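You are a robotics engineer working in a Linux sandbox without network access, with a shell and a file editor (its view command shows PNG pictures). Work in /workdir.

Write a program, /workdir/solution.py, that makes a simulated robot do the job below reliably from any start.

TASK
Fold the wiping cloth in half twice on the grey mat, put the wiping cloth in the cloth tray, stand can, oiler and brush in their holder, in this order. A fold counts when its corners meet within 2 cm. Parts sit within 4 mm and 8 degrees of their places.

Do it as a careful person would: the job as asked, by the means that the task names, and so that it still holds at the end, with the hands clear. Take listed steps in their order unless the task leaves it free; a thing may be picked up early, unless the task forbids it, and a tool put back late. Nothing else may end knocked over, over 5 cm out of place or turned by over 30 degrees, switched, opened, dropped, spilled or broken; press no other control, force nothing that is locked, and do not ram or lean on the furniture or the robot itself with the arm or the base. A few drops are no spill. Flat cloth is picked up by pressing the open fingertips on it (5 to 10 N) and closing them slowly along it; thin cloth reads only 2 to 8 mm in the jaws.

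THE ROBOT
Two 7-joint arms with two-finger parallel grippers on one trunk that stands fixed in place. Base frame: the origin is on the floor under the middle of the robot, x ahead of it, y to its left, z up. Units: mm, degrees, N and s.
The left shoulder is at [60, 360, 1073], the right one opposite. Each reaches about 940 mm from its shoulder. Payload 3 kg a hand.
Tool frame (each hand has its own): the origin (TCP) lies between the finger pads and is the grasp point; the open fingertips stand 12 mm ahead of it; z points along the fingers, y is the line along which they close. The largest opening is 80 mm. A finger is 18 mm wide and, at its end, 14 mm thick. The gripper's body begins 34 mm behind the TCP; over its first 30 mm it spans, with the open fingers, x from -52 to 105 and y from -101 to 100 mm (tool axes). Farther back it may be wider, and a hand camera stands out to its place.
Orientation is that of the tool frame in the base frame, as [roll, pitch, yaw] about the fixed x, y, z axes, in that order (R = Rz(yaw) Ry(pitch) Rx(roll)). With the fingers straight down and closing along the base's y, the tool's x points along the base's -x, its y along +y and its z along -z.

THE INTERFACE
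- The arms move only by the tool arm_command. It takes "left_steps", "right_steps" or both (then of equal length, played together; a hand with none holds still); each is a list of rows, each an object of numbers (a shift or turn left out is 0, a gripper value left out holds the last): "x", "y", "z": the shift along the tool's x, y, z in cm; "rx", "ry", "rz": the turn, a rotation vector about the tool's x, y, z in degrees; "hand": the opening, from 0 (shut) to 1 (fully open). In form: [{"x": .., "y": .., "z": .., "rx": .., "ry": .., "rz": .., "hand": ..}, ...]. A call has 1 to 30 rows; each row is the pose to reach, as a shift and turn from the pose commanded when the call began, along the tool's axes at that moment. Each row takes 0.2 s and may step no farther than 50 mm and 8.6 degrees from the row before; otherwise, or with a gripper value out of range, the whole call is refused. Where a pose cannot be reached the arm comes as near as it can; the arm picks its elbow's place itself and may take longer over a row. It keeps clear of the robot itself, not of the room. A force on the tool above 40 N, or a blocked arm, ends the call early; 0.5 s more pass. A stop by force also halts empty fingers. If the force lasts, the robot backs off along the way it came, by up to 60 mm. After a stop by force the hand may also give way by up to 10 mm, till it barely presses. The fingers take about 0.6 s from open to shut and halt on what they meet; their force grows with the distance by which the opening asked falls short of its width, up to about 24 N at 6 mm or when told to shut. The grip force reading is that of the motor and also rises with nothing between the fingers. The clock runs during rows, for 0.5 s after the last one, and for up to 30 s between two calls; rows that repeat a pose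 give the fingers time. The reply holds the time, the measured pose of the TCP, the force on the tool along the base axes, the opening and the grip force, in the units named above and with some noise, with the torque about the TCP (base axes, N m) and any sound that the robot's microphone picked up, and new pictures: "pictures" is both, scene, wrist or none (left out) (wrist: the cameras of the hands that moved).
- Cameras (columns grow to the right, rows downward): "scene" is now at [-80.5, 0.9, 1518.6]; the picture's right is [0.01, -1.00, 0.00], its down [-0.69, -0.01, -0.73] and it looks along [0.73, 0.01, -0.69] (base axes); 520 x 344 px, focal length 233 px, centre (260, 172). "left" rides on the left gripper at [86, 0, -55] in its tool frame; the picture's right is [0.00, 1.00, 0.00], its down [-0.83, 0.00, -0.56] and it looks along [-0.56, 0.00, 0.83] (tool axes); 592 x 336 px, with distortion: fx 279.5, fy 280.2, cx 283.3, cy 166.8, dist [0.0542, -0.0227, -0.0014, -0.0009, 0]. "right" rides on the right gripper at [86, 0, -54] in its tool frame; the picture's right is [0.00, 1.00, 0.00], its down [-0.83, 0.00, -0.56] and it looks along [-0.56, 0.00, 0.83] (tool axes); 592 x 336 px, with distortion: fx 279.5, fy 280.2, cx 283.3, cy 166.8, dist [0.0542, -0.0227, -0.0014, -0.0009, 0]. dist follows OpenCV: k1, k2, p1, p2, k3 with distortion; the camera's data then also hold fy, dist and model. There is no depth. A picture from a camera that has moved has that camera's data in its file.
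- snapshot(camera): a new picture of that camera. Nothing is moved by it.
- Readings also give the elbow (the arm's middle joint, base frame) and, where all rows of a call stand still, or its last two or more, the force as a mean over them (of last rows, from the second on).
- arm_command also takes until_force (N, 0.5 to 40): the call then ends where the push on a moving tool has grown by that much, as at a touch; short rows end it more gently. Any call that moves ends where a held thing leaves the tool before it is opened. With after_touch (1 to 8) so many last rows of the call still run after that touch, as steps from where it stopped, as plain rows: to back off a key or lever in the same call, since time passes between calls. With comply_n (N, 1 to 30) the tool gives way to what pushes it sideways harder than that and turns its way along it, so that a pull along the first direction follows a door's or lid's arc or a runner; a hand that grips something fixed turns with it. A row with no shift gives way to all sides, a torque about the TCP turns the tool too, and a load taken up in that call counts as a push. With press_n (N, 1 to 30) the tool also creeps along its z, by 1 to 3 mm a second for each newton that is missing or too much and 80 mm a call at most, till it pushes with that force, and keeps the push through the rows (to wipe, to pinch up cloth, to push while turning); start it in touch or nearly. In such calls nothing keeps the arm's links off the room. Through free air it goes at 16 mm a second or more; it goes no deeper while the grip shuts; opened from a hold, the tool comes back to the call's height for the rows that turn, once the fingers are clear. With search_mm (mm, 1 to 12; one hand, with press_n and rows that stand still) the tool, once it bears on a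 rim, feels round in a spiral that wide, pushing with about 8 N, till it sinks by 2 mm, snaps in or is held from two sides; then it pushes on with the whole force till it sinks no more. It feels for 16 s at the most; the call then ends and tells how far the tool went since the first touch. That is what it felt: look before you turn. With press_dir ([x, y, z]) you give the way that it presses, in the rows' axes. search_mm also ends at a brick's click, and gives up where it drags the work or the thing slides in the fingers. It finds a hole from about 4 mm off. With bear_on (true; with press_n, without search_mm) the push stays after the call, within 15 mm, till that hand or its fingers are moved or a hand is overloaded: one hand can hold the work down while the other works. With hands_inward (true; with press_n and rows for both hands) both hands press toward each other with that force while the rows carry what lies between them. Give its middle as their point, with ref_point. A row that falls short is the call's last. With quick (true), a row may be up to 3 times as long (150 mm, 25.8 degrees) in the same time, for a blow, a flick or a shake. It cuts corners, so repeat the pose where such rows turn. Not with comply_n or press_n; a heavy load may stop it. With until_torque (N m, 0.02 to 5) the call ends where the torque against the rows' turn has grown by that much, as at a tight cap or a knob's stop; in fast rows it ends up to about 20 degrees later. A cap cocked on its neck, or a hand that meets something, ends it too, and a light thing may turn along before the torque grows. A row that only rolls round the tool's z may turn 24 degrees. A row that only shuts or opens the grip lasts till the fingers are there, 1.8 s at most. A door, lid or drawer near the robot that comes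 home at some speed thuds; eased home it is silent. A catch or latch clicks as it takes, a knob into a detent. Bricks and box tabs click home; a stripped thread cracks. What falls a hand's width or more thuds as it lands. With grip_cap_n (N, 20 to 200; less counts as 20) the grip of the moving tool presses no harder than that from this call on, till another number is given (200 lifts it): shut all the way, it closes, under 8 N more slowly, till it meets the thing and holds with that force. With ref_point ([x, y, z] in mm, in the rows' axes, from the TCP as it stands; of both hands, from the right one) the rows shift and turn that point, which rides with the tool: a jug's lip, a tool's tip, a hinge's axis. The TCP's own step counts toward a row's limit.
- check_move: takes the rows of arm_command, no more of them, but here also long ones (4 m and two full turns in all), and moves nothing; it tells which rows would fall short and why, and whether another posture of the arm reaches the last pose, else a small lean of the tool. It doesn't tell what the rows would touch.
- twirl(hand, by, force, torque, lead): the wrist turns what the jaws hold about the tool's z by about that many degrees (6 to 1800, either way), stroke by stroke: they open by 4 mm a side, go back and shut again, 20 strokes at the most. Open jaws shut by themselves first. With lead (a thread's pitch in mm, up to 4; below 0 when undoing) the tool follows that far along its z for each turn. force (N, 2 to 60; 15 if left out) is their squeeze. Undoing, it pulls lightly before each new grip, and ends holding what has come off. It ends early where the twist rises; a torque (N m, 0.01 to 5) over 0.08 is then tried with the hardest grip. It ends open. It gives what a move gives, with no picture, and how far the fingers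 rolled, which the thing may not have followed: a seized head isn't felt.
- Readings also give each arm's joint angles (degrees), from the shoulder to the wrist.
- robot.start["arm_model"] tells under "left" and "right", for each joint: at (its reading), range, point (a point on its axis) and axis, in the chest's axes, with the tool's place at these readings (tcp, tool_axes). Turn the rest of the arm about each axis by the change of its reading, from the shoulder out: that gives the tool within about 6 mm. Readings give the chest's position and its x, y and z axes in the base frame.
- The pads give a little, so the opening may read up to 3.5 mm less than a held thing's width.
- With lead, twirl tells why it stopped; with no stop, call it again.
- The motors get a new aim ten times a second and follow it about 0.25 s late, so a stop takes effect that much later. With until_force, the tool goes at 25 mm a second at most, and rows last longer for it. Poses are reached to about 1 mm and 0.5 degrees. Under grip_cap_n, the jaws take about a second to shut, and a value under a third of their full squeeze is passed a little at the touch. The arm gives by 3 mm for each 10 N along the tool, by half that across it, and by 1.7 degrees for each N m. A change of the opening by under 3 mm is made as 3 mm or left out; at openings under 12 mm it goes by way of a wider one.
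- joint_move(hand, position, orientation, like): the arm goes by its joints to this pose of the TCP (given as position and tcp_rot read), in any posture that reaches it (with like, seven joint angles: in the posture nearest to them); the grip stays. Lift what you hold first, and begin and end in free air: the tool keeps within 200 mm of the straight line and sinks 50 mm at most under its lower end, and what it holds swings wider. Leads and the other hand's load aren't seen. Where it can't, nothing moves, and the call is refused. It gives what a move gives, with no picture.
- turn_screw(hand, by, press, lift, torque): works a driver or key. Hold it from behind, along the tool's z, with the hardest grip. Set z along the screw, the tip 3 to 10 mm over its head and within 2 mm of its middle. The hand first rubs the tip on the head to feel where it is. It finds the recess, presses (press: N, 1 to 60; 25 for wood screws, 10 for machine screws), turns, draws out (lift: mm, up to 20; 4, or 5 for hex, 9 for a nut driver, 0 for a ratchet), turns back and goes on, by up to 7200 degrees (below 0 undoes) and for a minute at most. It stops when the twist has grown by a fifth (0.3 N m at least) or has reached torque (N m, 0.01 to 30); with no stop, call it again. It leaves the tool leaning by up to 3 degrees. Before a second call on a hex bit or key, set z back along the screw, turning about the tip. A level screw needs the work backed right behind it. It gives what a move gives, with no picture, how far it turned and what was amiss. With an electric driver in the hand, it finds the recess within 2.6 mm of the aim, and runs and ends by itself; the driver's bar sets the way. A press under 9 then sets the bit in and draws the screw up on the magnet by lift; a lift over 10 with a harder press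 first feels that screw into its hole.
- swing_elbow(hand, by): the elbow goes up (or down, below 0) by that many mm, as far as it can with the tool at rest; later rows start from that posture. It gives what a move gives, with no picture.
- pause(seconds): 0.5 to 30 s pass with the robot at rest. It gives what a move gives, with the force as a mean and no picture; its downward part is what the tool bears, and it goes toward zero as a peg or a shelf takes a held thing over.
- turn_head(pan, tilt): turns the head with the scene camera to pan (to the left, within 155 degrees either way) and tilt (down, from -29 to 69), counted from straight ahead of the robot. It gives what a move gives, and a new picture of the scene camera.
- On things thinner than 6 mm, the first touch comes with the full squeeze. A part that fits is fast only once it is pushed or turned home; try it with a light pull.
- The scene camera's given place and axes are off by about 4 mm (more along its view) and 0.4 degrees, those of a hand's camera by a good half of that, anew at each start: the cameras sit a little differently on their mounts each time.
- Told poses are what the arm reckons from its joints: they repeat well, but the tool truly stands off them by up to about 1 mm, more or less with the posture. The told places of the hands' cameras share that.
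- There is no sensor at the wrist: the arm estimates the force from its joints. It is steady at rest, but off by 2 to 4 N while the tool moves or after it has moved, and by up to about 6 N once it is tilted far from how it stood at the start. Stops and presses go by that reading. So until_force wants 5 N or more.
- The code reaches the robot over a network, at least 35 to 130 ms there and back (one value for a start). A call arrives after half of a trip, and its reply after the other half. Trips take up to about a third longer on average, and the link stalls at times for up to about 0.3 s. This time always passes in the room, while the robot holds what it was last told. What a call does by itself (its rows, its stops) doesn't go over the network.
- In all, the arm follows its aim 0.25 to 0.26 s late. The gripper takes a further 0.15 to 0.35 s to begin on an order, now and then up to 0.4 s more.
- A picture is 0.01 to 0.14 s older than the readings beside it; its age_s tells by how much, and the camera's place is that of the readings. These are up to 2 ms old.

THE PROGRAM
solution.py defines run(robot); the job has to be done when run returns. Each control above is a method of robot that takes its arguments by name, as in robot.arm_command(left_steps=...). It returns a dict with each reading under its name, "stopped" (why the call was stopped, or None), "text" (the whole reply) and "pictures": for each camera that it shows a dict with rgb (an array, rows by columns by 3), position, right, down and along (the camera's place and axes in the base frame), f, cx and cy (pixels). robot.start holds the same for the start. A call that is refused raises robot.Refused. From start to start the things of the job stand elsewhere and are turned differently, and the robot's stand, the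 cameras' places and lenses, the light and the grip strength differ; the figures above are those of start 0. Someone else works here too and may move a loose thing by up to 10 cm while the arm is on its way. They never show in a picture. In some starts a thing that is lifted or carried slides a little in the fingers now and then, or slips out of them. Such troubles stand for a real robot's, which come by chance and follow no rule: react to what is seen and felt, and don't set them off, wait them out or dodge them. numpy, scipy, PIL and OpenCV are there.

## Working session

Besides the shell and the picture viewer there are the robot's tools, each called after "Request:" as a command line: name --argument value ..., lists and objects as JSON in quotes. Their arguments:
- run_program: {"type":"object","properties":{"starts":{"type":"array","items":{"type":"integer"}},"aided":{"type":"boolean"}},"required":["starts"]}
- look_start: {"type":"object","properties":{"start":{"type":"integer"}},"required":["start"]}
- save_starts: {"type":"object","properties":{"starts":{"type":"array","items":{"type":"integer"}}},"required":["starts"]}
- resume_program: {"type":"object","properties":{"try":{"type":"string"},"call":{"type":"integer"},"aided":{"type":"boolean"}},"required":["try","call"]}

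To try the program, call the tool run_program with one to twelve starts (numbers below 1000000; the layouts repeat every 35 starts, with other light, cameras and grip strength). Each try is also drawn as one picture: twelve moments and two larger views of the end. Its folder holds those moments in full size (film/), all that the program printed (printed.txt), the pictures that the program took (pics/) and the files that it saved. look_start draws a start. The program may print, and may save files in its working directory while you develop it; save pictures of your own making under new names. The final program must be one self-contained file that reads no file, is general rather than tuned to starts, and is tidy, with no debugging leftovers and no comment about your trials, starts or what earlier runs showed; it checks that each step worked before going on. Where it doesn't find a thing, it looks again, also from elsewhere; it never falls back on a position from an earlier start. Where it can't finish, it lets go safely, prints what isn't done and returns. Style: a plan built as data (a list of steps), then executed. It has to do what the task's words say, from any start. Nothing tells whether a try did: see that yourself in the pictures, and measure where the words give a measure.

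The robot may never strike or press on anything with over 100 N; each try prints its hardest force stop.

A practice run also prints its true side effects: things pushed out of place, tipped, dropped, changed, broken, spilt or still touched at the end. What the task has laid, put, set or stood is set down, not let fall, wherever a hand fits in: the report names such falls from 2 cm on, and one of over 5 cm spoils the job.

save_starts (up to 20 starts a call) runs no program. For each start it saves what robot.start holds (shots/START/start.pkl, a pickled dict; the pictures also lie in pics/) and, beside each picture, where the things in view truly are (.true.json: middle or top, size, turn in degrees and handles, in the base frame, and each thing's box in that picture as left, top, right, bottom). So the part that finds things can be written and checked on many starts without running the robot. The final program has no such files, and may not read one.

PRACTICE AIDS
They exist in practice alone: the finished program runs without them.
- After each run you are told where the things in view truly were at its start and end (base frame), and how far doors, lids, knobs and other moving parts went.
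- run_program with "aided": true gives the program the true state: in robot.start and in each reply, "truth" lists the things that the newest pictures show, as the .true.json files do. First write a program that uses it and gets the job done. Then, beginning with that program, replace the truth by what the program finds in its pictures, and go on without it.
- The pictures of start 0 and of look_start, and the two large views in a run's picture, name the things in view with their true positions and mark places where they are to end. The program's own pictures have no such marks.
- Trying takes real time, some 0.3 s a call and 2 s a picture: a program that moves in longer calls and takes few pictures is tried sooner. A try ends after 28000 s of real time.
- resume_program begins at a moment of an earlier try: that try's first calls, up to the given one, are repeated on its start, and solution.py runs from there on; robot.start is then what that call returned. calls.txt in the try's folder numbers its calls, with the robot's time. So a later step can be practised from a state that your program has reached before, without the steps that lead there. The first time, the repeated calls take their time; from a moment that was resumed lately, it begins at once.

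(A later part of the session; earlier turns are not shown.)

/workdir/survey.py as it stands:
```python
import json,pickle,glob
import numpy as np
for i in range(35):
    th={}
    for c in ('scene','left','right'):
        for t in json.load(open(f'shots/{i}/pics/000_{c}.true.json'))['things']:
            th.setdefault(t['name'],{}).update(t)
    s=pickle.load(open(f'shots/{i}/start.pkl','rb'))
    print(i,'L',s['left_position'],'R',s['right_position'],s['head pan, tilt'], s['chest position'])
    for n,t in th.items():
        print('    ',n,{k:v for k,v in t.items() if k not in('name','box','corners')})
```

View /workdir/pics/scenes0.png

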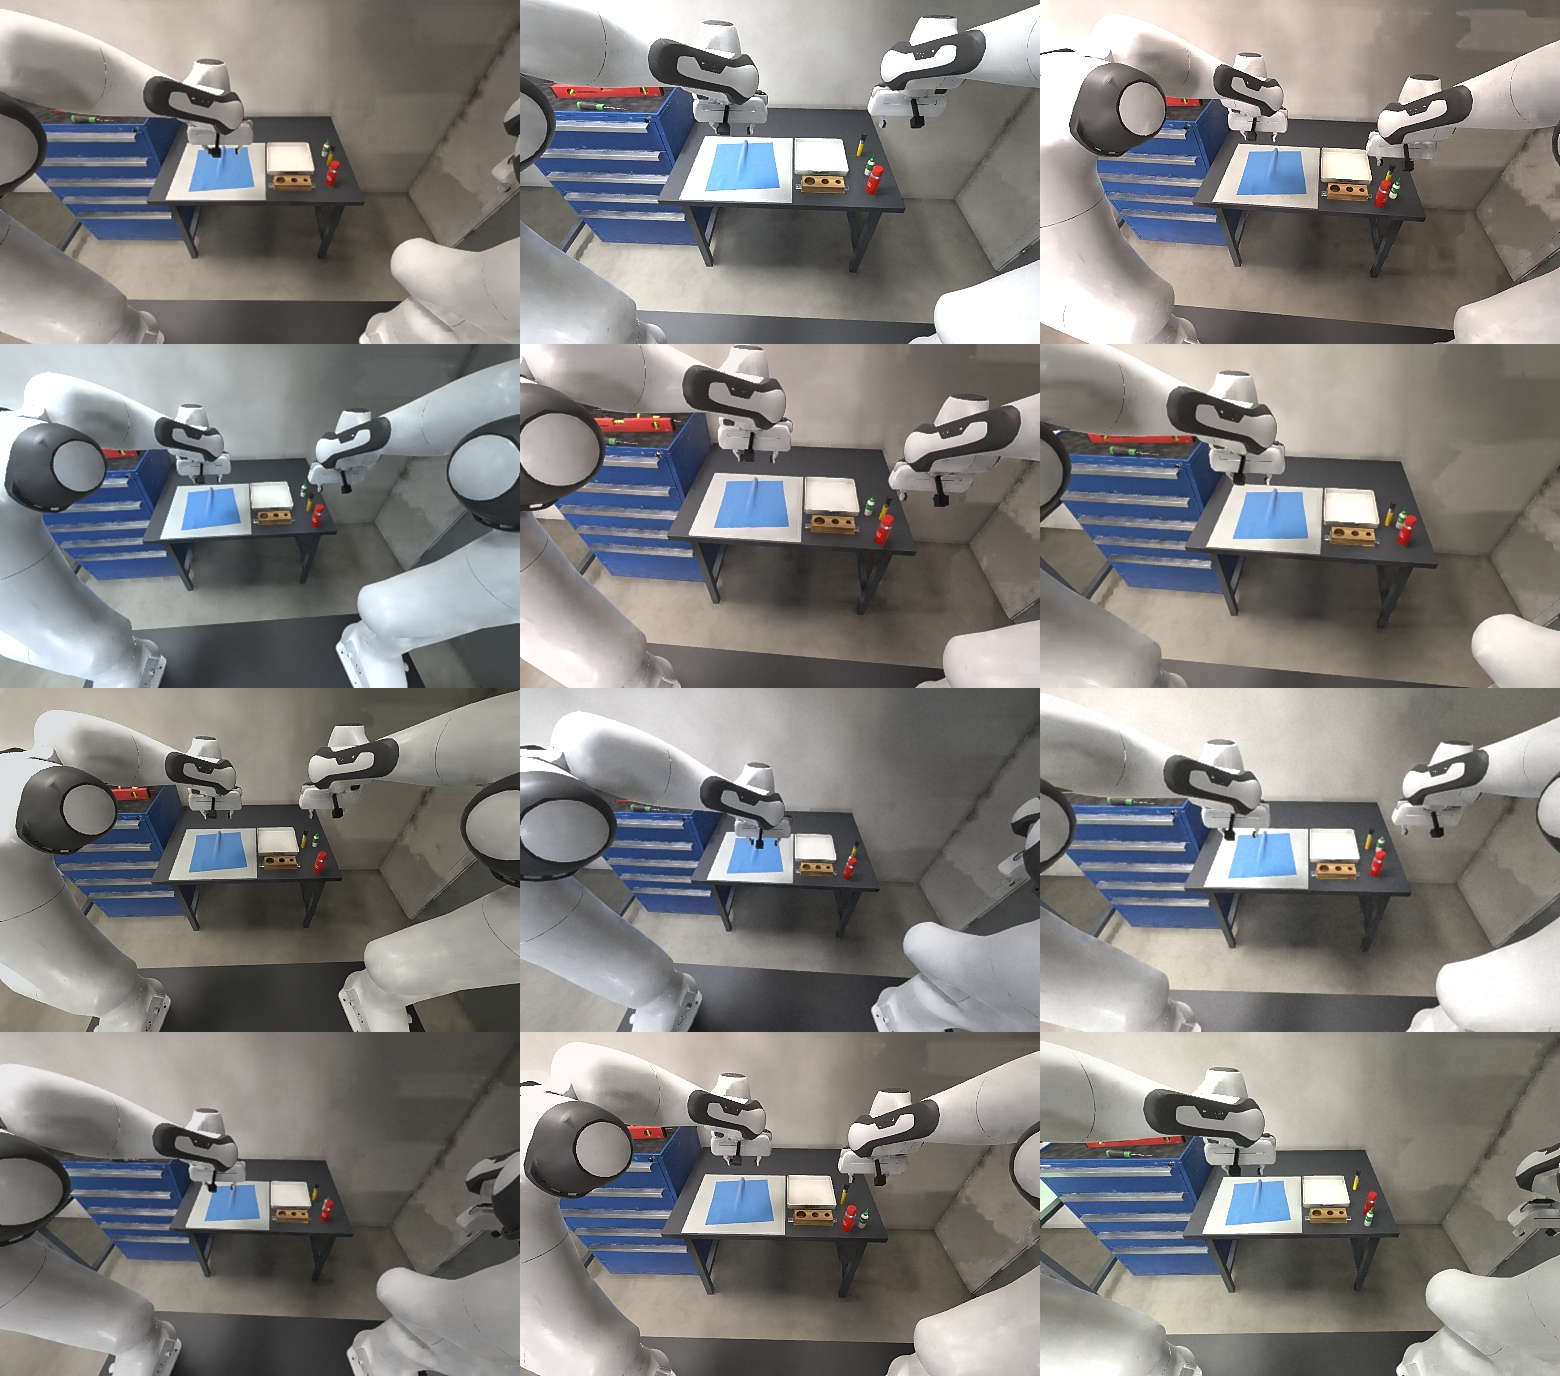

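```bash
cd /workdir; python3 survey.py | grep -E "wiping|grey mat|cloth tray" | sort | uniq -c; python3 survey.py | grep -E "^[0-9]|can|oiler|brush" | sed -E "s/'size.*'yaw'/yaw/; s/'foot.*//" | tail -56;  python3 -c "
import pickle,numpy as np
from PIL import Image
for c in ('left','right'):
  ims=[]
  for i in range(0,12):
    s=pickle.load(open(f'shots/{i}/start.pkl','rb'))
    ims.append(s['pictures'][c]['rgb'])
    p=s['pictures'][c]; print(c,i,p['rgb'].shape,p['f'],p['cx'],p['cy'],p['dist'], s['pictures']['scene']['f'])
  Image.fromarray(np.vstack([np.hstack(ims[r*3:r*3+3]) for r in range(4)])).save(f'pics/{c}s.png')
"
```

```text
     17      cloth tray {'top': [818.0, -135.0, 744.0], 'size': [210.0, 210.0], 'yaw': -90.0}
     18      cloth tray {'top': [818.0, -135.0, 744.0], 'size': [220.0, 220.0, 30.0], 'yaw': -90.0, 'centre': [818.0, -135.0, 755.0], 'tilt': 0, 'foot_top_z': [740.0, 770.0]}
     35      grey mat {'top': [760.0, 200.0, 740.0], 'size': [420.0, 400.0], 'yaw': -90.0}
     35      wiping cloth {'centre': [765.0, 195.0, 742.0], 'top_z': 765.0, 'own_corners': [[604.0, 327.0, 741.0], [633.0, 33.0, 741.0], [926.0, 79.0, 741.0], [899.0, 343.0, 741.0]], 'lies_open': 0.95}
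21 L [511.4, 164.4, 1086.0] R [332.9, -679.6, 1049.7] [4.3, 42.7] [0.1, -0.1, 1073.1]
     cleaner can {'centre': [630.0, -337.0, 802.0], yaw: -79.0, 'tilt': 0, 
     oiler {'centre': [710.0, -331.0, 792.0], yaw: -75.0, 'tilt': 0, 
     dusting brush {'centre': [793.0, -309.0, 799.0], yaw: -72.0, 'tilt': 0, 
22 L [584.3, 164.3, 1033.2] R [334.3, -677.4, 1071.1] [4.6, 42.3] [-0.0, -0.1, 1073.1]
     cleaner can {'centre': [661.0, -312.0, 802.0], yaw: -125.0, 'tilt': 0, 
     oiler {'centre': [728.0, -278.0, 792.0], yaw: -84.0, 'tilt': 0, 
     dusting brush {'centre': [771.0, -357.0, 799.0], yaw: -107.0, 'tilt': 0, 
23 L [596.7, 120.3, 1025.7] R [571.9, -403.2, 1069.8] [0.4, 44.3] [0.1, 0.1, 1073.0]
     cleaner can {'centre': [617.0, -292.0, 802.0], yaw: -64.0, 'tilt': 0, 
     oiler {'centre': [699.0, -356.0, 792.0], yaw: -116.0, 'tilt': 0, 
     dusting brush {'centre': [789.0, -347.0, 799.0], yaw: -74.0, 'tilt': 0, 
24 L [589.6, 180.0, 1048.1] R [500.6, -232.2, 1074.3] [5.6, 43.2] [-0.1, -0.1, 1073.1]
     cleaner can {'centre': [633.0, -312.0, 802.0], yaw: -88.0, 'tilt': 0, 
     oiler {'centre': [716.0, -347.0, 792.0], yaw: -115.0, 'tilt': 0, 
     dusting brush {'centre': [787.0, -355.0, 799.0], yaw: -123.0, 'tilt': 0, 
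25 L [642.4, 145.9, 995.0] R [563.1, -325.8, 1063.4] [-1.1, 45.2] [-0.0, -0.2, 1073.0]
     cleaner can {'centre': [649.0, -321.0, 802.0], yaw: -75.0, 'tilt': 0, 
     oiler {'centre': [806.0, -349.0, 792.0], yaw: -91.0, 'tilt': 0, 
     dusting brush {'centre': [709.0, -280.0, 799.0], yaw: -75.0, 'tilt': 0, 
26 L [632.1, 221.5, 1012.5] R [588.1, -343.0, 1021.6] [0.7, 43.7] [-0.0, 0.0, 1072.9]
     cleaner can {'centre': [658.0, -334.0, 802.0], yaw: -63.0, 'tilt': 0, 
     oiler {'centre': [721.0, -289.0, 792.0], yaw: -100.0, 'tilt': 0, 
     dusting brush {'centre': [821.0, -274.0, 799.0], yaw: -78.0, 'tilt': 0, 
27 L [567.1, 164.6, 991.9] R [560.0, -250.0, 991.1] [3.2, 42.9] [0.0, -0.1, 1073.0]
     cleaner can {'centre': [652.0, -277.0, 802.0], yaw: -82.0, 'tilt': 0, 
     oiler {'centre': [634.0, -351.0, 792.0], yaw: -61.0, 'tilt': 0, 
     dusting brush {'centre': [723.0, -295.0, 799.0], yaw: -118.0, 'tilt': 0, 
28 L [504.8, 111.8, 1037.9] R [489.6, -250.2, 1096.2] [-1.6, 45.4] [0.0, -0.1, 1073.0]
     cleaner can {'centre': [776.0, -356.0, 802.0], yaw: -97.0, 'tilt': 0, 
     oiler {'centre': [676.0, -283.0, 792.0], yaw: -90.0, 'tilt': 0, 
     dusting brush {'centre': [723.0, -322.0, 799.0], yaw: -71.0, 'tilt': 0, 
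29 L [555.6, 146.4, 1002.9] R [334.8, -677.6, 1097.9] [-1.6, 43.0] [-0.0, -0.0, 1072.9]
     cleaner can {'centre': [642.0, -325.0, 802.0], yaw: -125.0, 'tilt': 0, 
     oiler {'centre': [708.0, -314.0, 792.0], yaw: -101.0, 'tilt': 0, 
     dusting brush {'centre': [866.0, -308.0, 799.0], yaw: -97.0, 'tilt': 0, 
30 L [514.9, 212.3, 1030.2] R [546.4, -334.6, 994.8] [1.2, 43.3] [0.1, 0.0, 1073.1]
     cleaner can {'centre': [606.0, -334.0, 802.0], yaw: -94.0, 'tilt': 0, 
     oiler {'centre': [723.0, -290.0, 792.0], yaw: -74.0, 'tilt': 0, 
     dusting brush {'centre': [771.0, -314.0, 799.0], yaw: -108.0, 'tilt': 0, 
31 L [586.1, 127.1, 1081.7] R [617.4, -320.9, 1013.2] [5.1, 42.3] [0.0, 0.1, 1073.0]
     cleaner can {'centre': [614.0, -290.0, 802.0], yaw: -122.0, 'tilt': 0, 
     oiler {'centre': [680.0, -290.0, 792.0], yaw: -108.0, 'tilt': 0, 
     dusting brush {'centre': [733.0, -349.0, 799.0], yaw: -118.0, 'tilt': 0, 
32 L [524.1, 179.5, 1056.0] R [332.9, -679.0, 998.5] [0.8, 42.5] [-0.1, -0.1, 1073.0]
     cleaner can {'centre': [616.0, -349.0, 802.0], yaw: -105.0, 'tilt': 0, 
     oiler {'centre': [614.0, -278.0, 792.0], yaw: -86.0, 'tilt': 0, 
     dusting brush {'centre': [744.0, -324.0, 799.0], yaw: -63.0, 'tilt': 0, 
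33 L [659.5, 217.9, 1067.3] R [337.6, -675.0, 1062.4] [1.2, 43.6] [0.1, -0.0, 1073.0]
     cleaner can {'centre': [635.0, -315.0, 802.0], yaw: -101.0, 'tilt': 0, 
     oiler {'centre': [714.0, -278.0, 792.0], yaw: -103.0, 'tilt': 0, 
     dusting brush {'centre': [781.0, -290.0, 799.0], yaw: -50.0, 'tilt': 0, 
34 L [566.8, 128.8, 1094.4] R [335.0, -677.0, 995.7] [-2.3, 45.0] [0.2, 0.1, 1073.0]
     cleaner can {'centre': [625.0, -284.0, 802.0], yaw: -121.0, 'tilt': 0, 
     oiler {'centre': [704.0, -354.0, 792.0], yaw: -87.0, 'tilt': 0, 
     dusting brush {'centre': [836.0, -293.0, 799.0], yaw: -57.0, 'tilt': 0, 
left 0 (336, 592, 3) 279.5 283.3 166.8 [ 0.0542 -0.0227 -0.0014 -0.0009  0.    ] 233.1
left 1 (336, 592, 3) 279.5 283.3 166.8 [ 0.0542 -0.0227 -0.0014 -0.0009  0.    ] 263.6
left 2 (336, 592, 3) 279.5 283.3 166.8 [ 0.0542 -0.0227 -0.0014 -0.0009  0.    ] 249.2
left 3 (336, 592, 3) 279.5 283.3 166.8 [ 0.0542 -0.0227 -0.0014 -0.0009  0.    ] 209.7
left 4 (336, 592, 3) 279.5 283.3 166.8 [ 0.0542 -0.0227 -0.0014 -0.0009  0.    ] 267.9
left 5 (336, 592, 3) 279.5 283.3 166.8 [ 0.0542 -0.0227 -0.0014 -0.0009  0.    ] 266.7
left 6 (336, 592, 3) 279.5 283.3 166.8 [ 0.0542 -0.0227 -0.0014 -0.0009  0.    ] 203.5
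left 7 (336, 592, 3) 279.5 283.3 166.8 [ 0.0542 -0.0227 -0.0014 -0.0009  0.    ] 202.9
left 8 (336, 592, 3) 279.5 283.3 166.8 [ 0.0542 -0.0227 -0.0014 -0.0009  0.    ] 244.2
left 9 (336, 592, 3) 279.5 283.3 166.8 [ 0.0542 -0.0227 -0.0014 -0.0009  0.    ] 196.6
left 10 (336, 592, 3) 279.5 283.3 166.8 [ 0.0542 -0.0227 -0.0014 -0.0009  0.    ] 241.4
left 11 (336, 592, 3) 279.5 283.3 166.8 [ 0.0542 -0.0227 -0.0014 -0.0009  0.    ] 231.1
right 0 (336, 592, 3) 279.5 283.3 166.8 [ 0.0542 -0.0227 -0.0014 -0.0009  0.    ] 233.1
right 1 (336, 592, 3) 279.5 283.3 166.8 [ 0.0542 -0.0227 -0.0014 -0.0009  0.    ] 263.6
right 2 (336, 592, 3) 279.5 283.3 166.8 [ 0.0542 -0.0227 -0.0014 -0.0009  0.    ] 249.2
right 3 (336, 592, 3) 279.5 283.3 166.8 [ 0.0542 -0.0227 -0.0014 -0.0009  0.    ] 209.7
right 4 (336, 592, 3) 279.5 283.3 166.8 [ 0.0542 -0.0227 -0.0014 -0.0009  0.    ] 267.9
right 5 (336, 592, 3) 279.5 283.3 166.8 [ 0.0542 -0.0227 -0.0014 -0.0009  0.    ] 266.7
right 6 (336, 592, 3) 279.5 283.3 166.8 [ 0.0542 -0.0227 -0.0014 -0.0009  0.    ] 203.5
right 7 (336, 592, 3) 279.5 283.3 166.8 [ 0.0542 -0.0227 -0.0014 -0.0009  0.    ] 202.9
right 8 (336, 592, 3) 279.5 283.3 166.8 [ 0.0542 -0.0227 -0.0014 -0.0009  0.    ] 244.2
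right 9 (336, 592, 3) 279.5 283.3 166.8 [ 0.0542 -0.0227 -0.0014 -0.0009  0.    ] 196.6
right 10 (336, 592, 3) 279.5 283.3 166.8 [ 0.0542 -0.0227 -0.0014 -0.0009  0.    ] 241.4
right 11 (336, 592, 3) 279.5 283.3 166.8 [ 0.0542 -0.0227 -0.0014 -0.0009  0.    ] 231.1
```

View /workdir/pics/lefts.png

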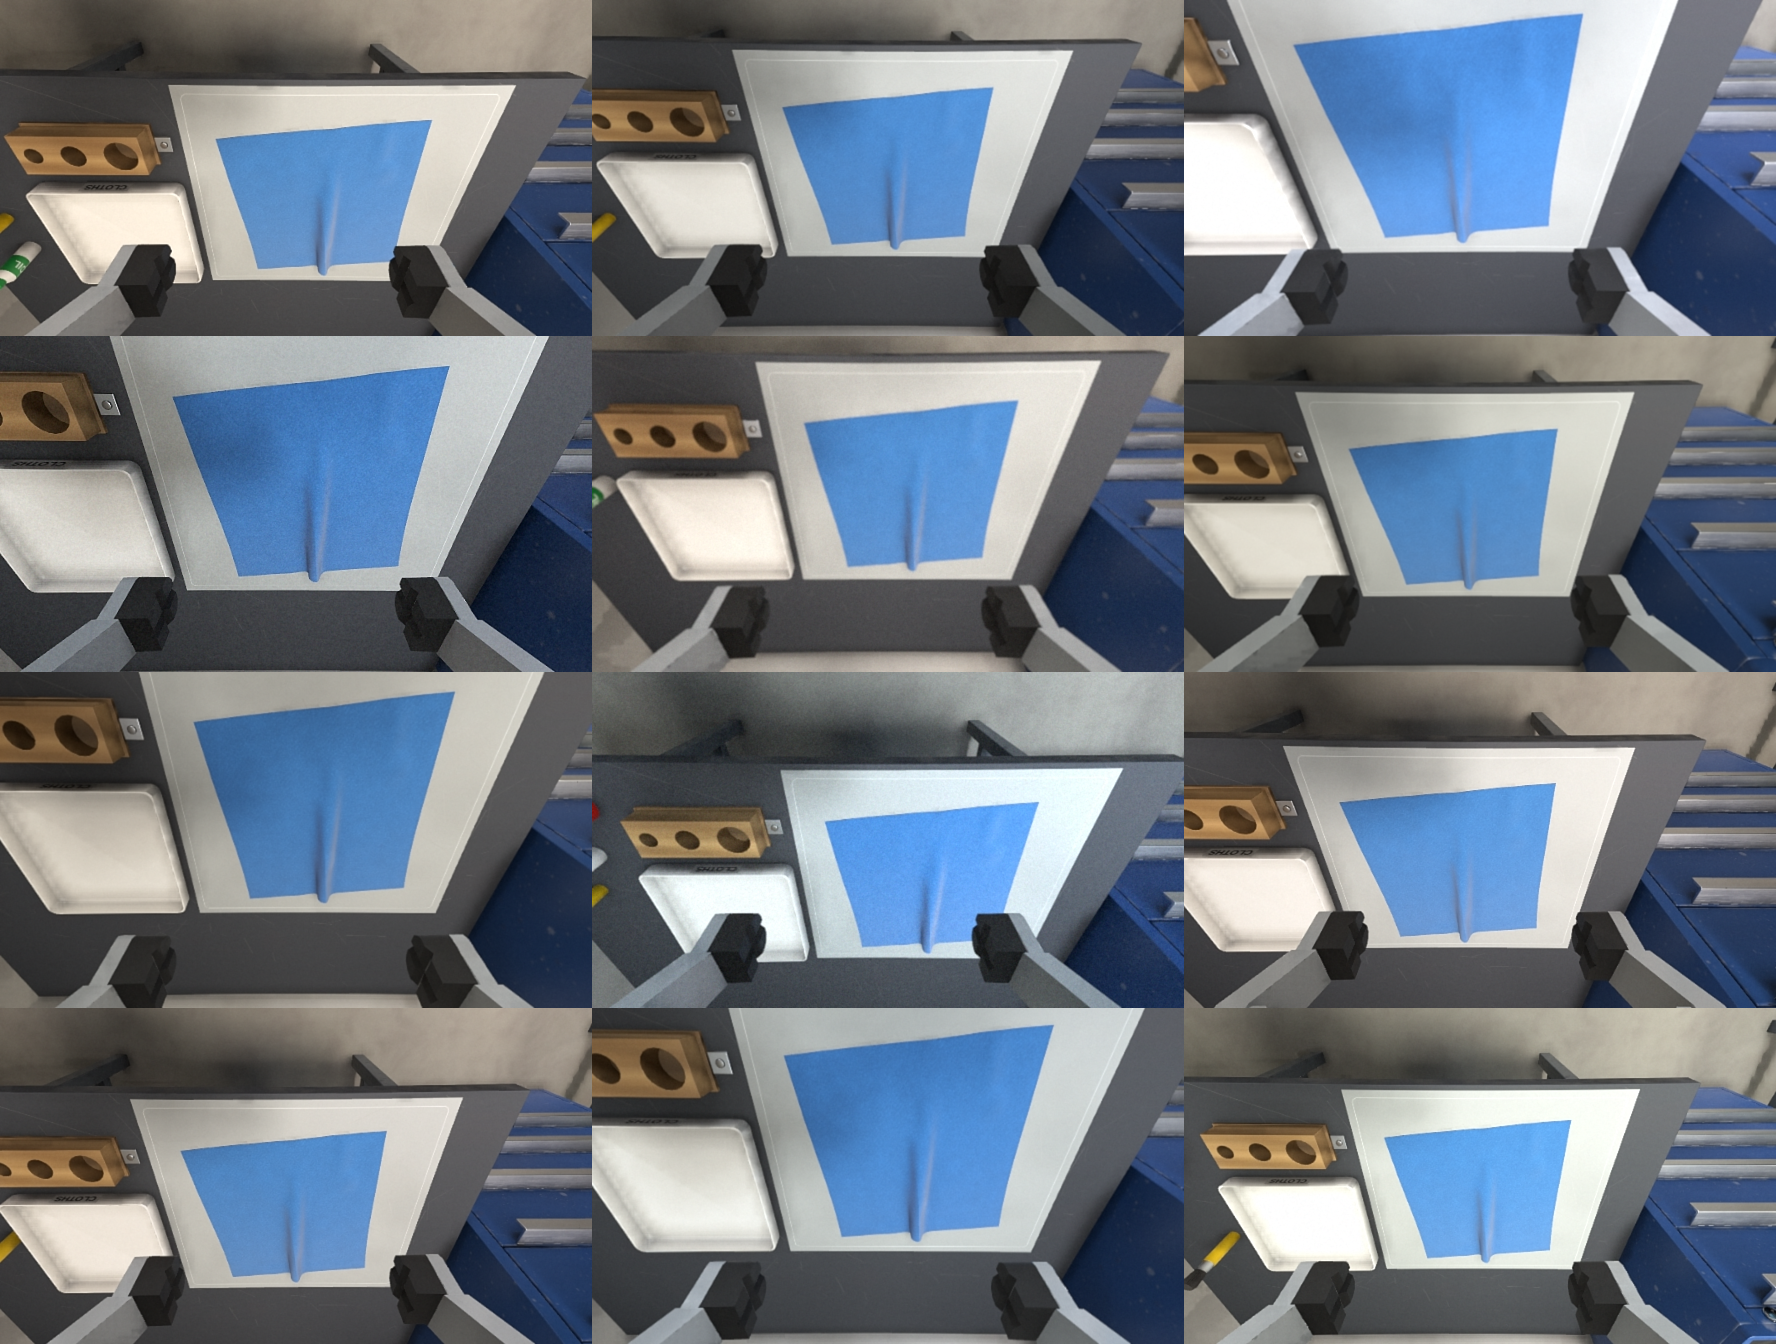

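View /workdir/pics/rights.png

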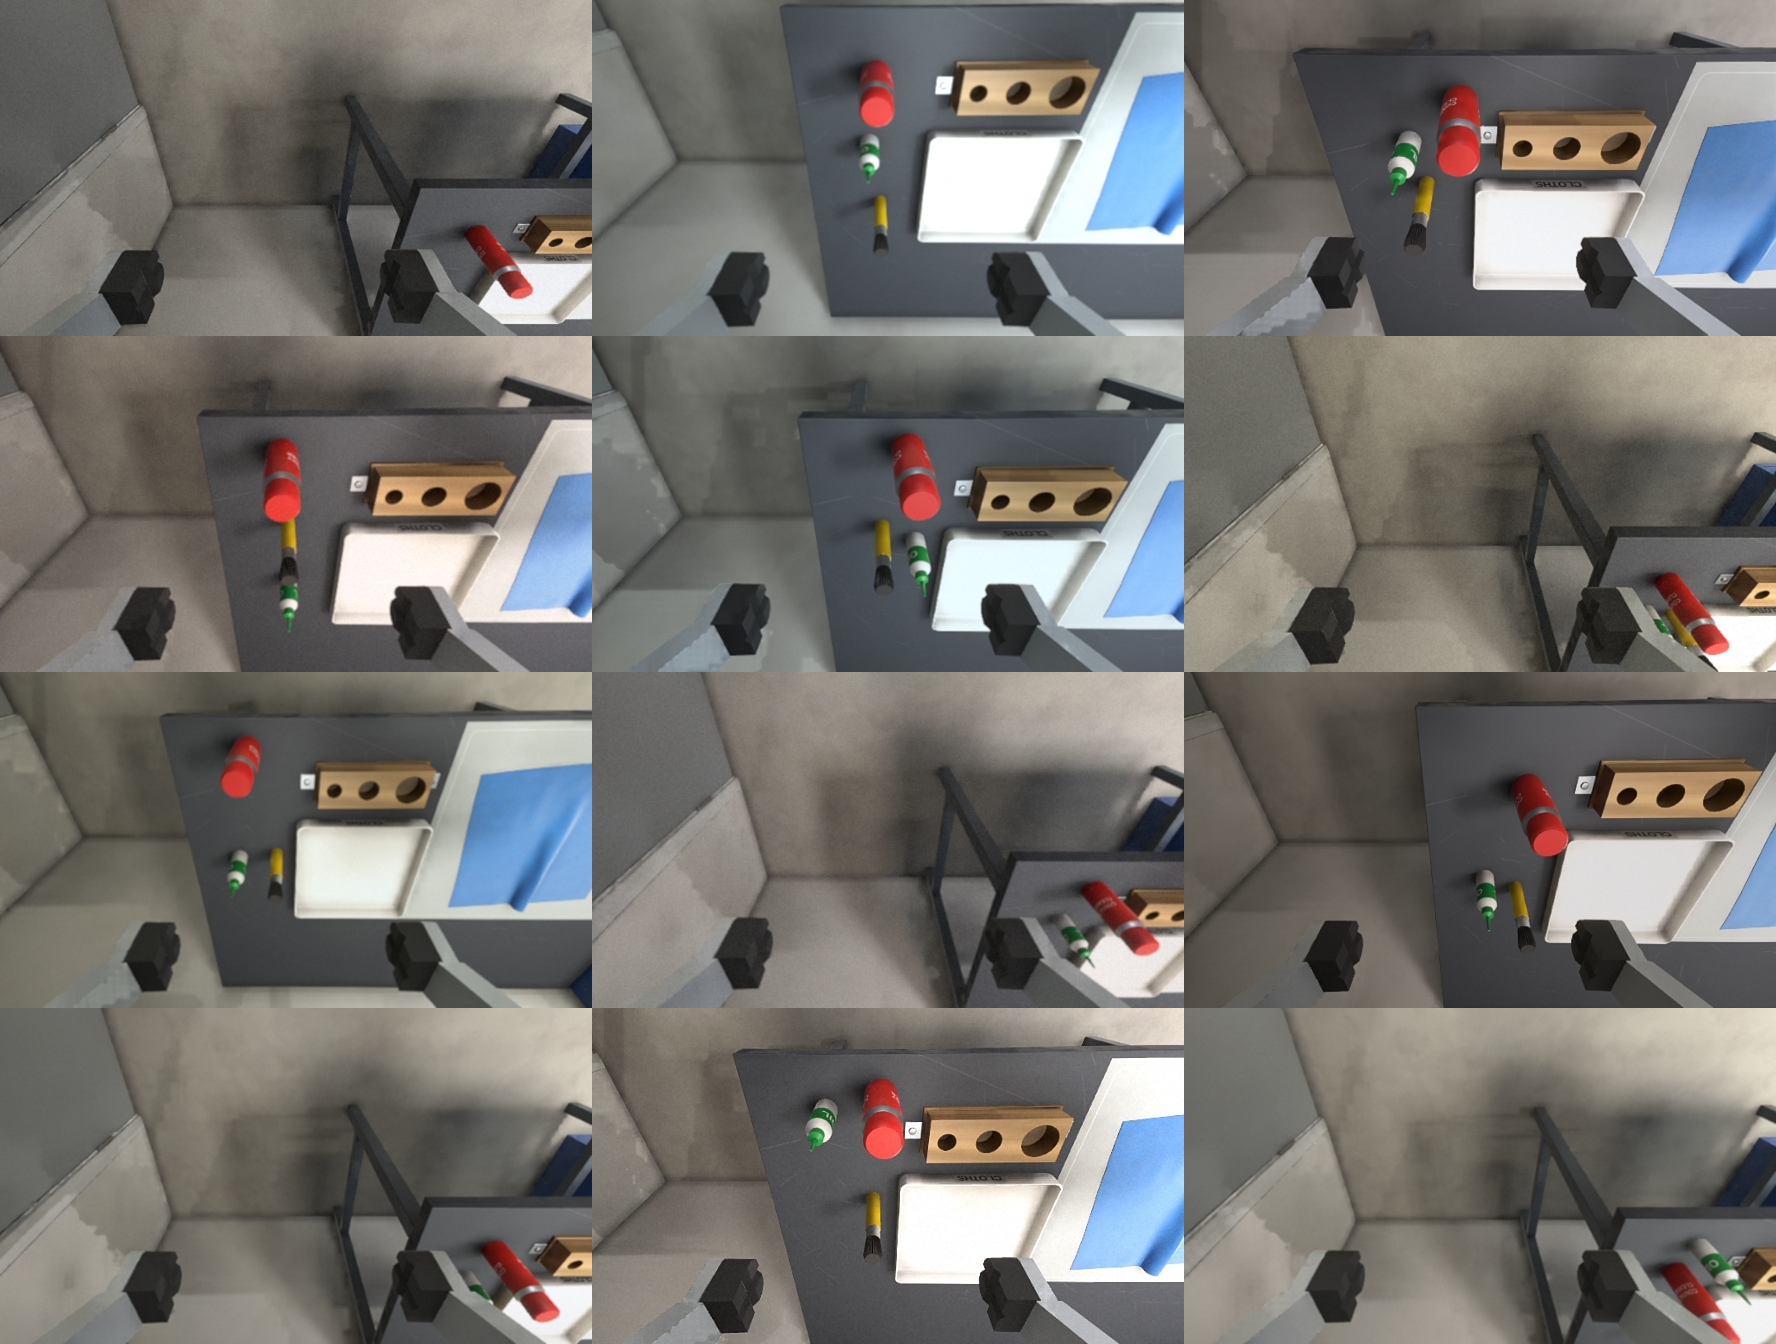

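```bash
mkdir -p /workdir/dev; cd /workdir/dev; cat > lib0.py <<'E'
import time, pickle, json
import numpy as np, cv2
from scipy.spatial.transform import Rotation as Rot, Slerp
np.set_printoptions(precision=1, suppress=True, linewidth=200)
DOWN = np.diag([-1., 1., -1.])
def Rz(a): return Rot.from_euler('z', a, degrees=True).as_matrix()
def Ry(a): return Rot.from_euler('y', a, degrees=True).as_matrix()
def Rx(a): return Rot.from_euler('x', a, degrees=True).as_matrix()
def ori(yaw=0, fwd=0, left=0):
    """fingers down, yawed, then tips leaned forward (+x) / left (+y)"""
    return Rx(left) @ Ry(-fwd) @ Rz(yaw) @ DOWN
def V(*a): return np.array(a, float)
class Bot:
    def __init__(s, robot):
        s.r = robot; s.last = robot.start; s.n = 0; s.t0 = time.time(); s.log = []
        s.hand = {h: s.last[h+'_opening']/80 for h in ('left', 'right')}
    def pose(s, h):
        return np.array(s.last[h+'_position'], float), Rot.from_euler('xyz', s.last[h+'_tcp_rot'], degrees=True).as_matrix()
    def note(s, tag, r, hands=('left', 'right')):
        s.last = {**s.last, **r}; s.n += 1
        print(f"[{s.n}] {tag} t={r.get('t')} real={time.time()-s.t0:.0f} stop={r.get('stopped')}", *[f"| {h[0]} {r[h+'_position']} {r[h+'_tcp_rot']} F{r[h+'_ft_force']} o={r[h+'_opening']} g={r[h+'_grasp_force']}" for h in hands if h+'_position' in r])
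        extra = [l for l in r['text'].split('\n') if not l.startswith(('t:', 'left_', 'right_', 'chest', 'head', 'pictures'))]
        if extra: print('     ', extra)
        if r.get('pictures'):
            s.truth(r)
        return r
    def truth(s, r):
        s.log.append({k: v for k, v in r.items()})
        tr = r.get('truth')
        if tr:
            if isinstance(tr, dict): tr = tr.get('things', tr)
            for t in tr:
                if t['name'] == 'wiping cloth':
                    s.cloth = t
                    print('      cloth', {k: v for k, v in t.items() if k not in ('name', 'box', 'corners')})
    def snap(s, cam):
        r = s.r.snapshot(camera=cam); s.n += 1
        print(f'[{s.n}] snap {cam}'); s.truth(r)
        return r['pictures'][cam]
    def rows(s, h, poses):
        p0, R0 = s.pose(h); out = []
        for p, R, g in poses:
            d = R0.T @ (p - p0) / 10; w = Rot.from_matrix(R0.T @ R).as_rotvec(degrees=True)
            row = dict(zip(('x', 'y', 'z', 'rx', 'ry', 'rz'), map(float, [*d, *w])))
            if g is not None: row['hand'] = float(np.clip(g/80, 0, 1))
            out.append(row)
        return out
    def play(s, tag='', pictures=None, **kw):
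        tr = {h: kw.pop(h) for h in ('left', 'right') if h in kw}
        n = len(next(iter(tr.values())))
        k = -(-n // 30); size = -(-n // k)
        for i in range(0, n, size):
            a = {h+'_steps': s.rows(h, v[i:i+size]) for h, v in tr.items()}
            if pictures and i+size >= n: a['pictures'] = pictures
            r = s.note(tag, s.r.arm_command(**a, **kw), tuple(tr))
            if r['stopped']: break
        return r
    def go(s, tag='', step=40, turn=7.5, hold=0, n=None, **kw):
        """each hand: list of (p,R,opening) waypoints or one"""
        tr = {h: kw.pop(h) for h in ('left', 'right') if h in kw}
        tr = {h: ([v] if isinstance(v, tuple) else v) for h, v in tr.items()}
        cur = {h: s.pose(h) for h in tr}; out = {h: [] for h in tr}
        for i in range(len(next(iter(tr.values())))):
            m = 1; tgt = {}
            for h in tr:
                p, R, g = tr[h][i]
                p = cur[h][0] if p is None else np.array(p, float); R = cur[h][1] if R is None else R
                tgt[h] = (p, R, g)
                m = max(m, int(np.ceil(np.linalg.norm(p-cur[h][0])/step)), int(np.ceil(np.degrees(Rot.from_matrix(cur[h][1].T@R).magnitude())/turn)))
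            if n: m = max(m, n)
            for h in tr:
                p, R, g = tgt[h]; w = Rot.from_matrix(cur[h][1].T@R).as_rotvec()
                for j in range(1, m+1):
                    out[h].append((cur[h][0]+(p-cur[h][0])*j/m, cur[h][1]@Rot.from_rotvec(w*j/m).as_matrix(), g))
                cur[h] = (p, R)
        for h in tr: out[h] += [out[h][-1]]*hold
        return s.play(tag, **out, **kw)
    def raw(s, tag='', **kw):
        hs = tuple(h for h in ('left', 'right') if h+'_steps' in kw)
        return s.note(tag, s.r.arm_command(**kw), hs)
    def save(s):
        pickle.dump(s.log, open('log.pkl', 'wb'))
E
cat > e1.py <<'E'
def run(robot):
    b = Bot(robot); print(robot.start.get('truth'))
    D = ori()
    b.go('view', left=(V(600,200,1000), D, 80), right=(V(560,-200,1000), D, 80), pictures='both')
    b.go('view2', right=(V(620,-135,900), ori(0,-20), 80), pictures='wrist')
    b.go('view3', right=(V(520,-135,900), ori(0,10), 80), pictures='wrist')
    b.go('above', left=(V(622,300,800), D, 40), right=(V(646,62,800), D, 40), pictures='both')
    b.go('touch', left=(V(622,300,745), D, 40), step=5, until_force=6, pictures='wrist')
    b.go('touch', right=(V(646,62,745), D, 40), step=5, until_force=6, pictures='wrist')
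    rows=[{'hand': float(g)} for g in np.linspace(0.5,0,11)]+[{'hand':0}]*3
    b.raw('pinch', left_steps=rows, press_n=7, pictures='wrist')
    b.raw('pinch', right_steps=rows, press_n=7, pictures='both')
    pl,pr=b.pose('left')[0],b.pose('right')[0]
    b.go('lift', left=(pl+V(0,0,60), D, 0), right=(pr+V(0,0,60), D, 0), step=15, pictures='both')
    b.go('lift', left=(pl+V(30,0,200), D, 0), right=(pr+V(30,0,200), D, 0), step=15, pictures='both')
    b.go('lift', left=(pl+V(60,0,330), D, 0), right=(pr+V(60,0,330), D, 0), step=15, pictures='both')
    b.save()
E
cat > mk.sh <<'E'
#!/bin/bash
cd /workdir/dev; cat "$@" > ../solution.py
E
chmod +x mk.sh; ./mk.sh lib0.py e1.py
```

```text
(no output)
```

Request:
run_program --starts '[1]' --aided true

```text
start 1: the program ran to its end; ended at 33 s after 11 calls; force stops 0; side effects: ck cloth is still touched; picture: runs/004_start1/film.png
truly, at the start (base frame, mm): wiping cloth middle [765.0, 195.0, 742.0], its own corners [[604.0, 327.0, 741.0], [633.0, 33.0, 741.0], [926.0, 79.0, 741.0], [899.0, 343.0, 741.0]], 95% lying open; grey mat top [760.0, 200.0, 740.0], turned -90.0 degrees; cloth tray top [818.0, -135.0, 744.0], turned -90.0 degrees; cleaner can middle [628.0, -323.0, 802.0], turned -94.0 degrees; oiler middle [731.0, -333.0, 792.0], turned -125.0 degrees; dusting brush middle [849.0, -315.0, 799.0], turned -89.0 degrees; cloth tray middle [818.0, -135.0, 755.0], turned -90.0 degrees
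truly, at the end (base frame, mm): wiping cloth middle [715.0, 188.0, 962.0], its own corners [[664.0, 302.0, 1058.0], [687.0, 65.0, 1068.0], [727.0, 43.0, 820.0], [698.0, 338.0, 827.0]], 17% lying open; grey mat top [760.0, 200.0, 740.0], turned -90.0 degrees; cloth tray top [818.0, -135.0, 744.0], turned -90.0 degrees; oiler middle [731.0, -333.0, 792.0], turned -125.0 degrees; dusting brush middle [849.0, -315.0, 799.0], turned -89.0 degrees; cloth tray middle [818.0, -135.0, 755.0], turned -90.0 degrees
     cloth {'centre': [765.0, 195.0, 742.0], 'top_z': 765.0, 'own_corners': [[602.0, 328.0, 741.0], [633.0, 33.0, 741.0], [926.0, 79.0, 741.0], [899.0, 343.0, 741.0]], 'lies_open': 0.95}
[7] pinch t=17.6 real=33 stop=None | l [622.8, 299.8, 754.1] [-179.9, 0.0, 179.8] F[-2.6, -2.7, 7.3] o=2.4 g=24.1
      ["left joints allow a turn about the tool's z of: [250.0, -150.0]"]
      cloth {'centre': [762.0, 201.0, 743.0], 'top_z': 764.0, 'own_corners': [[603.0, 312.0, 741.0], [628.0, 48.0, 741.0], [918.0, 77.0, 741.0], [897.0, 347.0, 741.0]], 'lies_open': 0.91}
[8] pinch t=26.3 real=55 stop=None | r [646.3, 66.6, 753.9] [179.2, 0.3, -179.9] F[0.0, 7.8, 7.7] o=4.1 g=4.9
      ["right joints allow a turn about the tool's z of: [100.0, -270.0]"]
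      cloth {'centre': [761.0, 198.0, 742.0], 'top_z': 762.0, 'own_corners': [[603.0, 310.0, 741.0], [627.0, 66.0, 741.0], [919.0, 75.0, 741.0], [896.0, 348.0, 741.0]], 'lies_open': 0.91}
[9] lift t=27.7 real=60 stop=None | l [621.9, 296.5, 810.0] [180.0, 0.1, -180.0] F[-1.1, -9.3, -0.5] o=2.4 g=23.7 | r [644.6, 66.1, 808.4] [-179.6, -0.4, 180.0] F[-0.1, 8.8, 0.4] o=4.1 g=4.7
      ["left joints allow a turn about the tool's z of: [250.0, -150.0]", "right joints allow a turn about the tool's z of: [100.0, -270.0]"]
      cloth {'centre': [746.0, 197.0, 757.0], 'top_z': 811.0, 'own_corners': [[602.0, 302.0, 783.0], [626.0, 65.0, 794.0], [898.0, 64.0, 741.0], [871.0, 357.0, 741.0]], 'lies_open': 0.89}
[10] lift t=30.4 real=70 stop=None | l [654.0, 296.6, 953.8] [180.0, 0.1, -180.0] F[0.3, -8.3, -0.3] o=2.4 g=23.9 | r [676.2, 66.5, 953.7] [-179.8, 0.1, -180.0] F[-0.2, 6.5, -0.1] o=4.1 g=4.0
      ["left joints allow a turn about the tool's z of: [220.0, -120.0]", "right joints allow a turn about the tool's z of: [90.0, -260.0]"]
      cloth {'centre': [710.0, 189.0, 840.0], 'top_z': 955.0, 'own_corners': [[634.0, 303.0, 928.0], [657.0, 65.0, 939.0], [805.0, 52.0, 741.0], [766.0, 347.0, 741.0]], 'lies_open': 0.46}
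[11] lift t=33.1 real=78 stop=None | l [683.7, 296.7, 1084.7] [180.0, 0.0, -180.0] F[0.4, -8.7, 0.8] o=2.4 g=23.8 | r [705.5, 66.6, 1083.0] [179.7, 0.1, 179.8] F[-1.1, 7.3, -1.5] o=4.1 g=4.3
      ["left joints allow a turn about the tool's z of: [220.0, -110.0]", "right joints allow a turn about the tool's z of: [0.0, -240.0]"]
      cloth {'centre': [714.0, 188.0, 963.0], 'top_z': 1086.0, 'own_corners': [[664.0, 302.0, 1058.0], [687.0, 66.0, 1069.0], [724.0, 42.0, 821.0], [695.0, 336.0, 827.0]], 'lies_open': 0.17}
```

```bash
cd /workdir; ls runs/004_start1 runs/004_start1/*/; head -c 5000 runs/004_start1/printed.txt; cat runs/004_start1/calls.txt | cut -c1-200
```

```text
runs/004_start1:
calls.txt
film
film.png
log.pkl
pics
printed.txt
solution.py

runs/004_start1/film/:
00_0s.png
01_1s.png
02_1s.png
03_8s.png
04_14s.png
05_26s.png
06_26s.png
07_28s.png
08_30s.png
09_33s.png
10_33s.png
11_33s.png

runs/004_start1/pics/:
000_left.json
000_left.png
000_right.json
000_right.png
000_scene.json
000_scene.png
001_left.json
001_left.png
001_right.json
001_right.png
001_scene.json
001_scene.png
002_right.json
002_right.png
003_right.json
003_right.png
004_left.json
004_left.png
004_right.json
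004_right.png
004_scene.json
004_scene.png
005_left.json
005_left.png
006_right.json
006_right.png
008_left.json
008_left.png
009_right.json
009_right.png
009_scene.json
009_scene.png
010_left.json
010_left.png
010_right.json
010_right.png
010_scene.json
010_scene.png
011_left.json
011_left.png
011_right.json
011_right.png
011_scene.json
011_scene.png
012_left.json
012_left.png
012_right.json
012_right.png
012_scene.json
012_scene.png
[{'name': 'wiping cloth', 'centre': [765.0, 195.0, 742.0], 'corners': [[899.0, 343.0, 741.0], [604.0, 327.0, 741.0], [633.0, 33.0, 741.0], [926.0, 79.0, 741.0]], 'top_z': 765.0, 'own_corners': [[604.0, 327.0, 741.0], [633.0, 33.0, 741.0], [926.0, 79.0, 741.0], [899.0, 343.0, 741.0]], 'lies_open': 0.95}, {'name': 'grey mat', 'top': [760.0, 200.0, 740.0], 'size': [420.0, 400.0], 'yaw': -90.0}, {'name': 'cloth tray', 'top': [818.0, -135.0, 744.0], 'size': [210.0, 210.0], 'yaw': -90.0}, {'name': 'cleaner can', 'centre': [628.0, -323.0, 802.0], 'size': [40.0, 40.0, 125.0], 'yaw': -94.0, 'tilt': 0, 'foot_top_z': [740.0, 865.0]}, {'name': 'oiler', 'centre': [731.0, -333.0, 792.0], 'size': [28.0, 28.0, 104.0], 'yaw': -125.0, 'tilt': 0, 'foot_top_z': [740.0, 844.0]}, {'name': 'dusting brush', 'centre': [849.0, -315.0, 799.0], 'size': [22.0, 22.0, 118.0], 'yaw': -89.0, 'tilt': 0, 'foot_top_z': [740.0, 858.0]}, {'name': 'cloth tray', 'centre': [818.0, -135.0, 755.0], 'size': [220.0, 220.0, 30.0], 'yaw': -90.0, 'tilt': 0, 'foot_top_z': [740.0, 770.0]}]
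[1] view t=1.4 real=3 stop=None | l [600.5, 200.7, 999.6] [-179.9, 0.0, -179.9] F[-0.3, -4.1, -1.0] o=79.9 g=0.1 | r [559.2, -199.6, 1000.1] [-179.9, 0.1, 179.9] F[0.0, -0.5, 0.3] o=79.9 g=0.0
      ["left joints allow a turn about the tool's z of: [230.0, -100.0]", "right joints allow a turn about the tool's z of: [100.0, -220.0]"]
      cloth {'centre': [765.0, 195.0, 742.0], 'top_z': 765.0, 'own_corners': [[604.0, 327.0, 741.0], [633.0, 33.0, 741.0], [926.0, 79.0, 741.0], [899.0, 343.0, 741.0]], 'lies_open': 0.95}
[2] view2 t=2.9 real=6 stop=None | r [620.0, -135.0, 900.4] [-179.9, -20.0, -180.0] F[-0.3, 0.4, 0.2] o=79.9 g=0.0
      ["right joints allow a turn about the tool's z of: [110.0, -260.0]"]
      cloth {'centre': [765.0, 195.0, 742.0], 'top_z': 765.0, 'own_corners': [[604.0, 327.0, 741.0], [633.0, 33.0, 741.0], [926.0, 79.0, 741.0], [899.0, 343.0, 741.0]], 'lies_open': 0.95}
[3] view3 t=4.8 real=8 stop=None | r [520.5, -134.6, 899.5] [179.7, 10.0, -180.0] F[0.3, -0.5, -0.8] o=79.9 g=0.0
      ["right joints allow a turn about the tool's z of: [80.0, -280.0]"]
      cloth {'centre': [765.0, 195.0, 742.0], 'top_z': 765.0, 'own_corners': [[604.0, 327.0, 741.0], [633.0, 33.0, 741.0], [926.0, 79.0, 741.0], [899.0, 343.0, 741.0]], 'lies_open': 0.95}
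[4] above t=7.6 real=12 stop=None | l [622.2, 298.6, 800.8] [-180.0, 0.0, 180.0] F[-0.8, -2.0, 0.4] o=40.1 g=0.0 | r [646.6, 61.2, 800.7] [-179.8, 0.1, 179.8] F[-0.1, 0.0, -1.6] o=40.1 g=0.1
      ["left joints allow a turn about the tool's z of: [250.0, -150.0]", "right joints allow a turn about the tool's z of: [100.0, -270.0]"]
      cloth {'centre': [765.0, 195.0, 742.0], 'top_z': 765.0, 'own_corners': [[604.0, 327.0, 741.0], [633.0, 33.0, 741.0], [926.0, 79.0, 741.0], [899.0, 343.0, 741.0]], 'lies_open': 0.95}
[5] touch t=10.7 real=16 stop=stopped in row 12 (left hand): the force on the tool changed by as much as was asked; the commanded pose now lies on the row's line, as far along as the tool got | l [623.5, 299.1, 754.2] [-180.0, 0.1, 180.0] F[-0.4, -1.2, 1.9] o=40.1 g=0.1
      ["left joints allow a turn about the tool's z of: [250.0, -150.0]", "stopped in row 12 (left hand): the force on the tool changed by as much as was asked; the commanded pose now lies on the row's line, as far along as the tool got"]
      cloth {'centre': [765.0, 195.0, 742.0], 'top_z': 765.0, 'own_corners': [[604.0, 327.0, 741.0], [633.0, 33.0, 741.0], [926.0, 79.0, 741.0], [899.0, 343.0, 741.0]], 'lies_open': 0.95}
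[6] touch t=13.8 real=24 stop=stopped in row 12 (right hand): the force on the tool changed by as much as was asked; the commanded pose now lies on the row's line, as far along as the tool got | r [646.6, 62.7, 754.5] [-179.8, 0.1, 179.9] F[0.3, 0.9, 1.1] o=40.1 g=0.1
      ["right joints allow a turn about the tool's z of: [100.0, -270.0]", "stopped in row 12 (right hand): the force on the tool changed by as much as was asked; the commanded pose now lies on the row's line, as far along as the tool got"]
      cloth {'centre': [765.0, 195.0, 742.0], 'top_z': 765.0, 'own_corners': [[602.0, 328.0, 741.0], [633.0, 33.0, 741.0], [926.0, 79.0, 741.0], [899.0, 343.0, 741.0]], 'lies_open': 0.95}
[7] pinch t=17.6 real=33 stop=None | l [622.8, 299.8, 754.1] [-179.9, 0.0, 179.8] F[-2.6, -2.7, 7.3] o=2.4 g=24.1
      ["left joints allow a turn about the tool's z of: [250.0, -150.0]"]
      cloth {'centre': [762.0, 201.0, 743.0], 'top_z': 764.0, 'own_corners': [[603.0, 312.0, 741.0], [628.0, 48.0, 741.0], [918.0, 77.0, 741.0], [897.0, 347.0, 741.0]], 'lies_open': 0.91}
[8] pinch t=26.3 real=55 stop=None | r [646.3, 66.6, 753.9] [179.2, 0.3, -179.9] F[0.0, 7.8, 7.7] o=4.1 g=4.9
      ["right joints allow a turn about the tool's z of: [100.0, -270.0]"]
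      cloth {'centre': [761.0, 198.0, 742.0], 'top_z': 762.0, 'own_corners': [[603.0, 310.0, 741.0], [627.0, 66.0, 741.0], [919.0, 75.0, 741.0], [896.0, 348.0, 741.0]], 'lies_open': 0.91}
1 1.4 s arm_command
2 2.9 s arm_command
3 4.8 s arm_command
4 7.6 s arm_command
5 10.7 s arm_command
6 13.8 s arm_command
7 17.6 s arm_command
8 26.3 s arm_command
9 27.7 s arm_command
10 30.4 s arm_command
11 33.1 s arm_command
```

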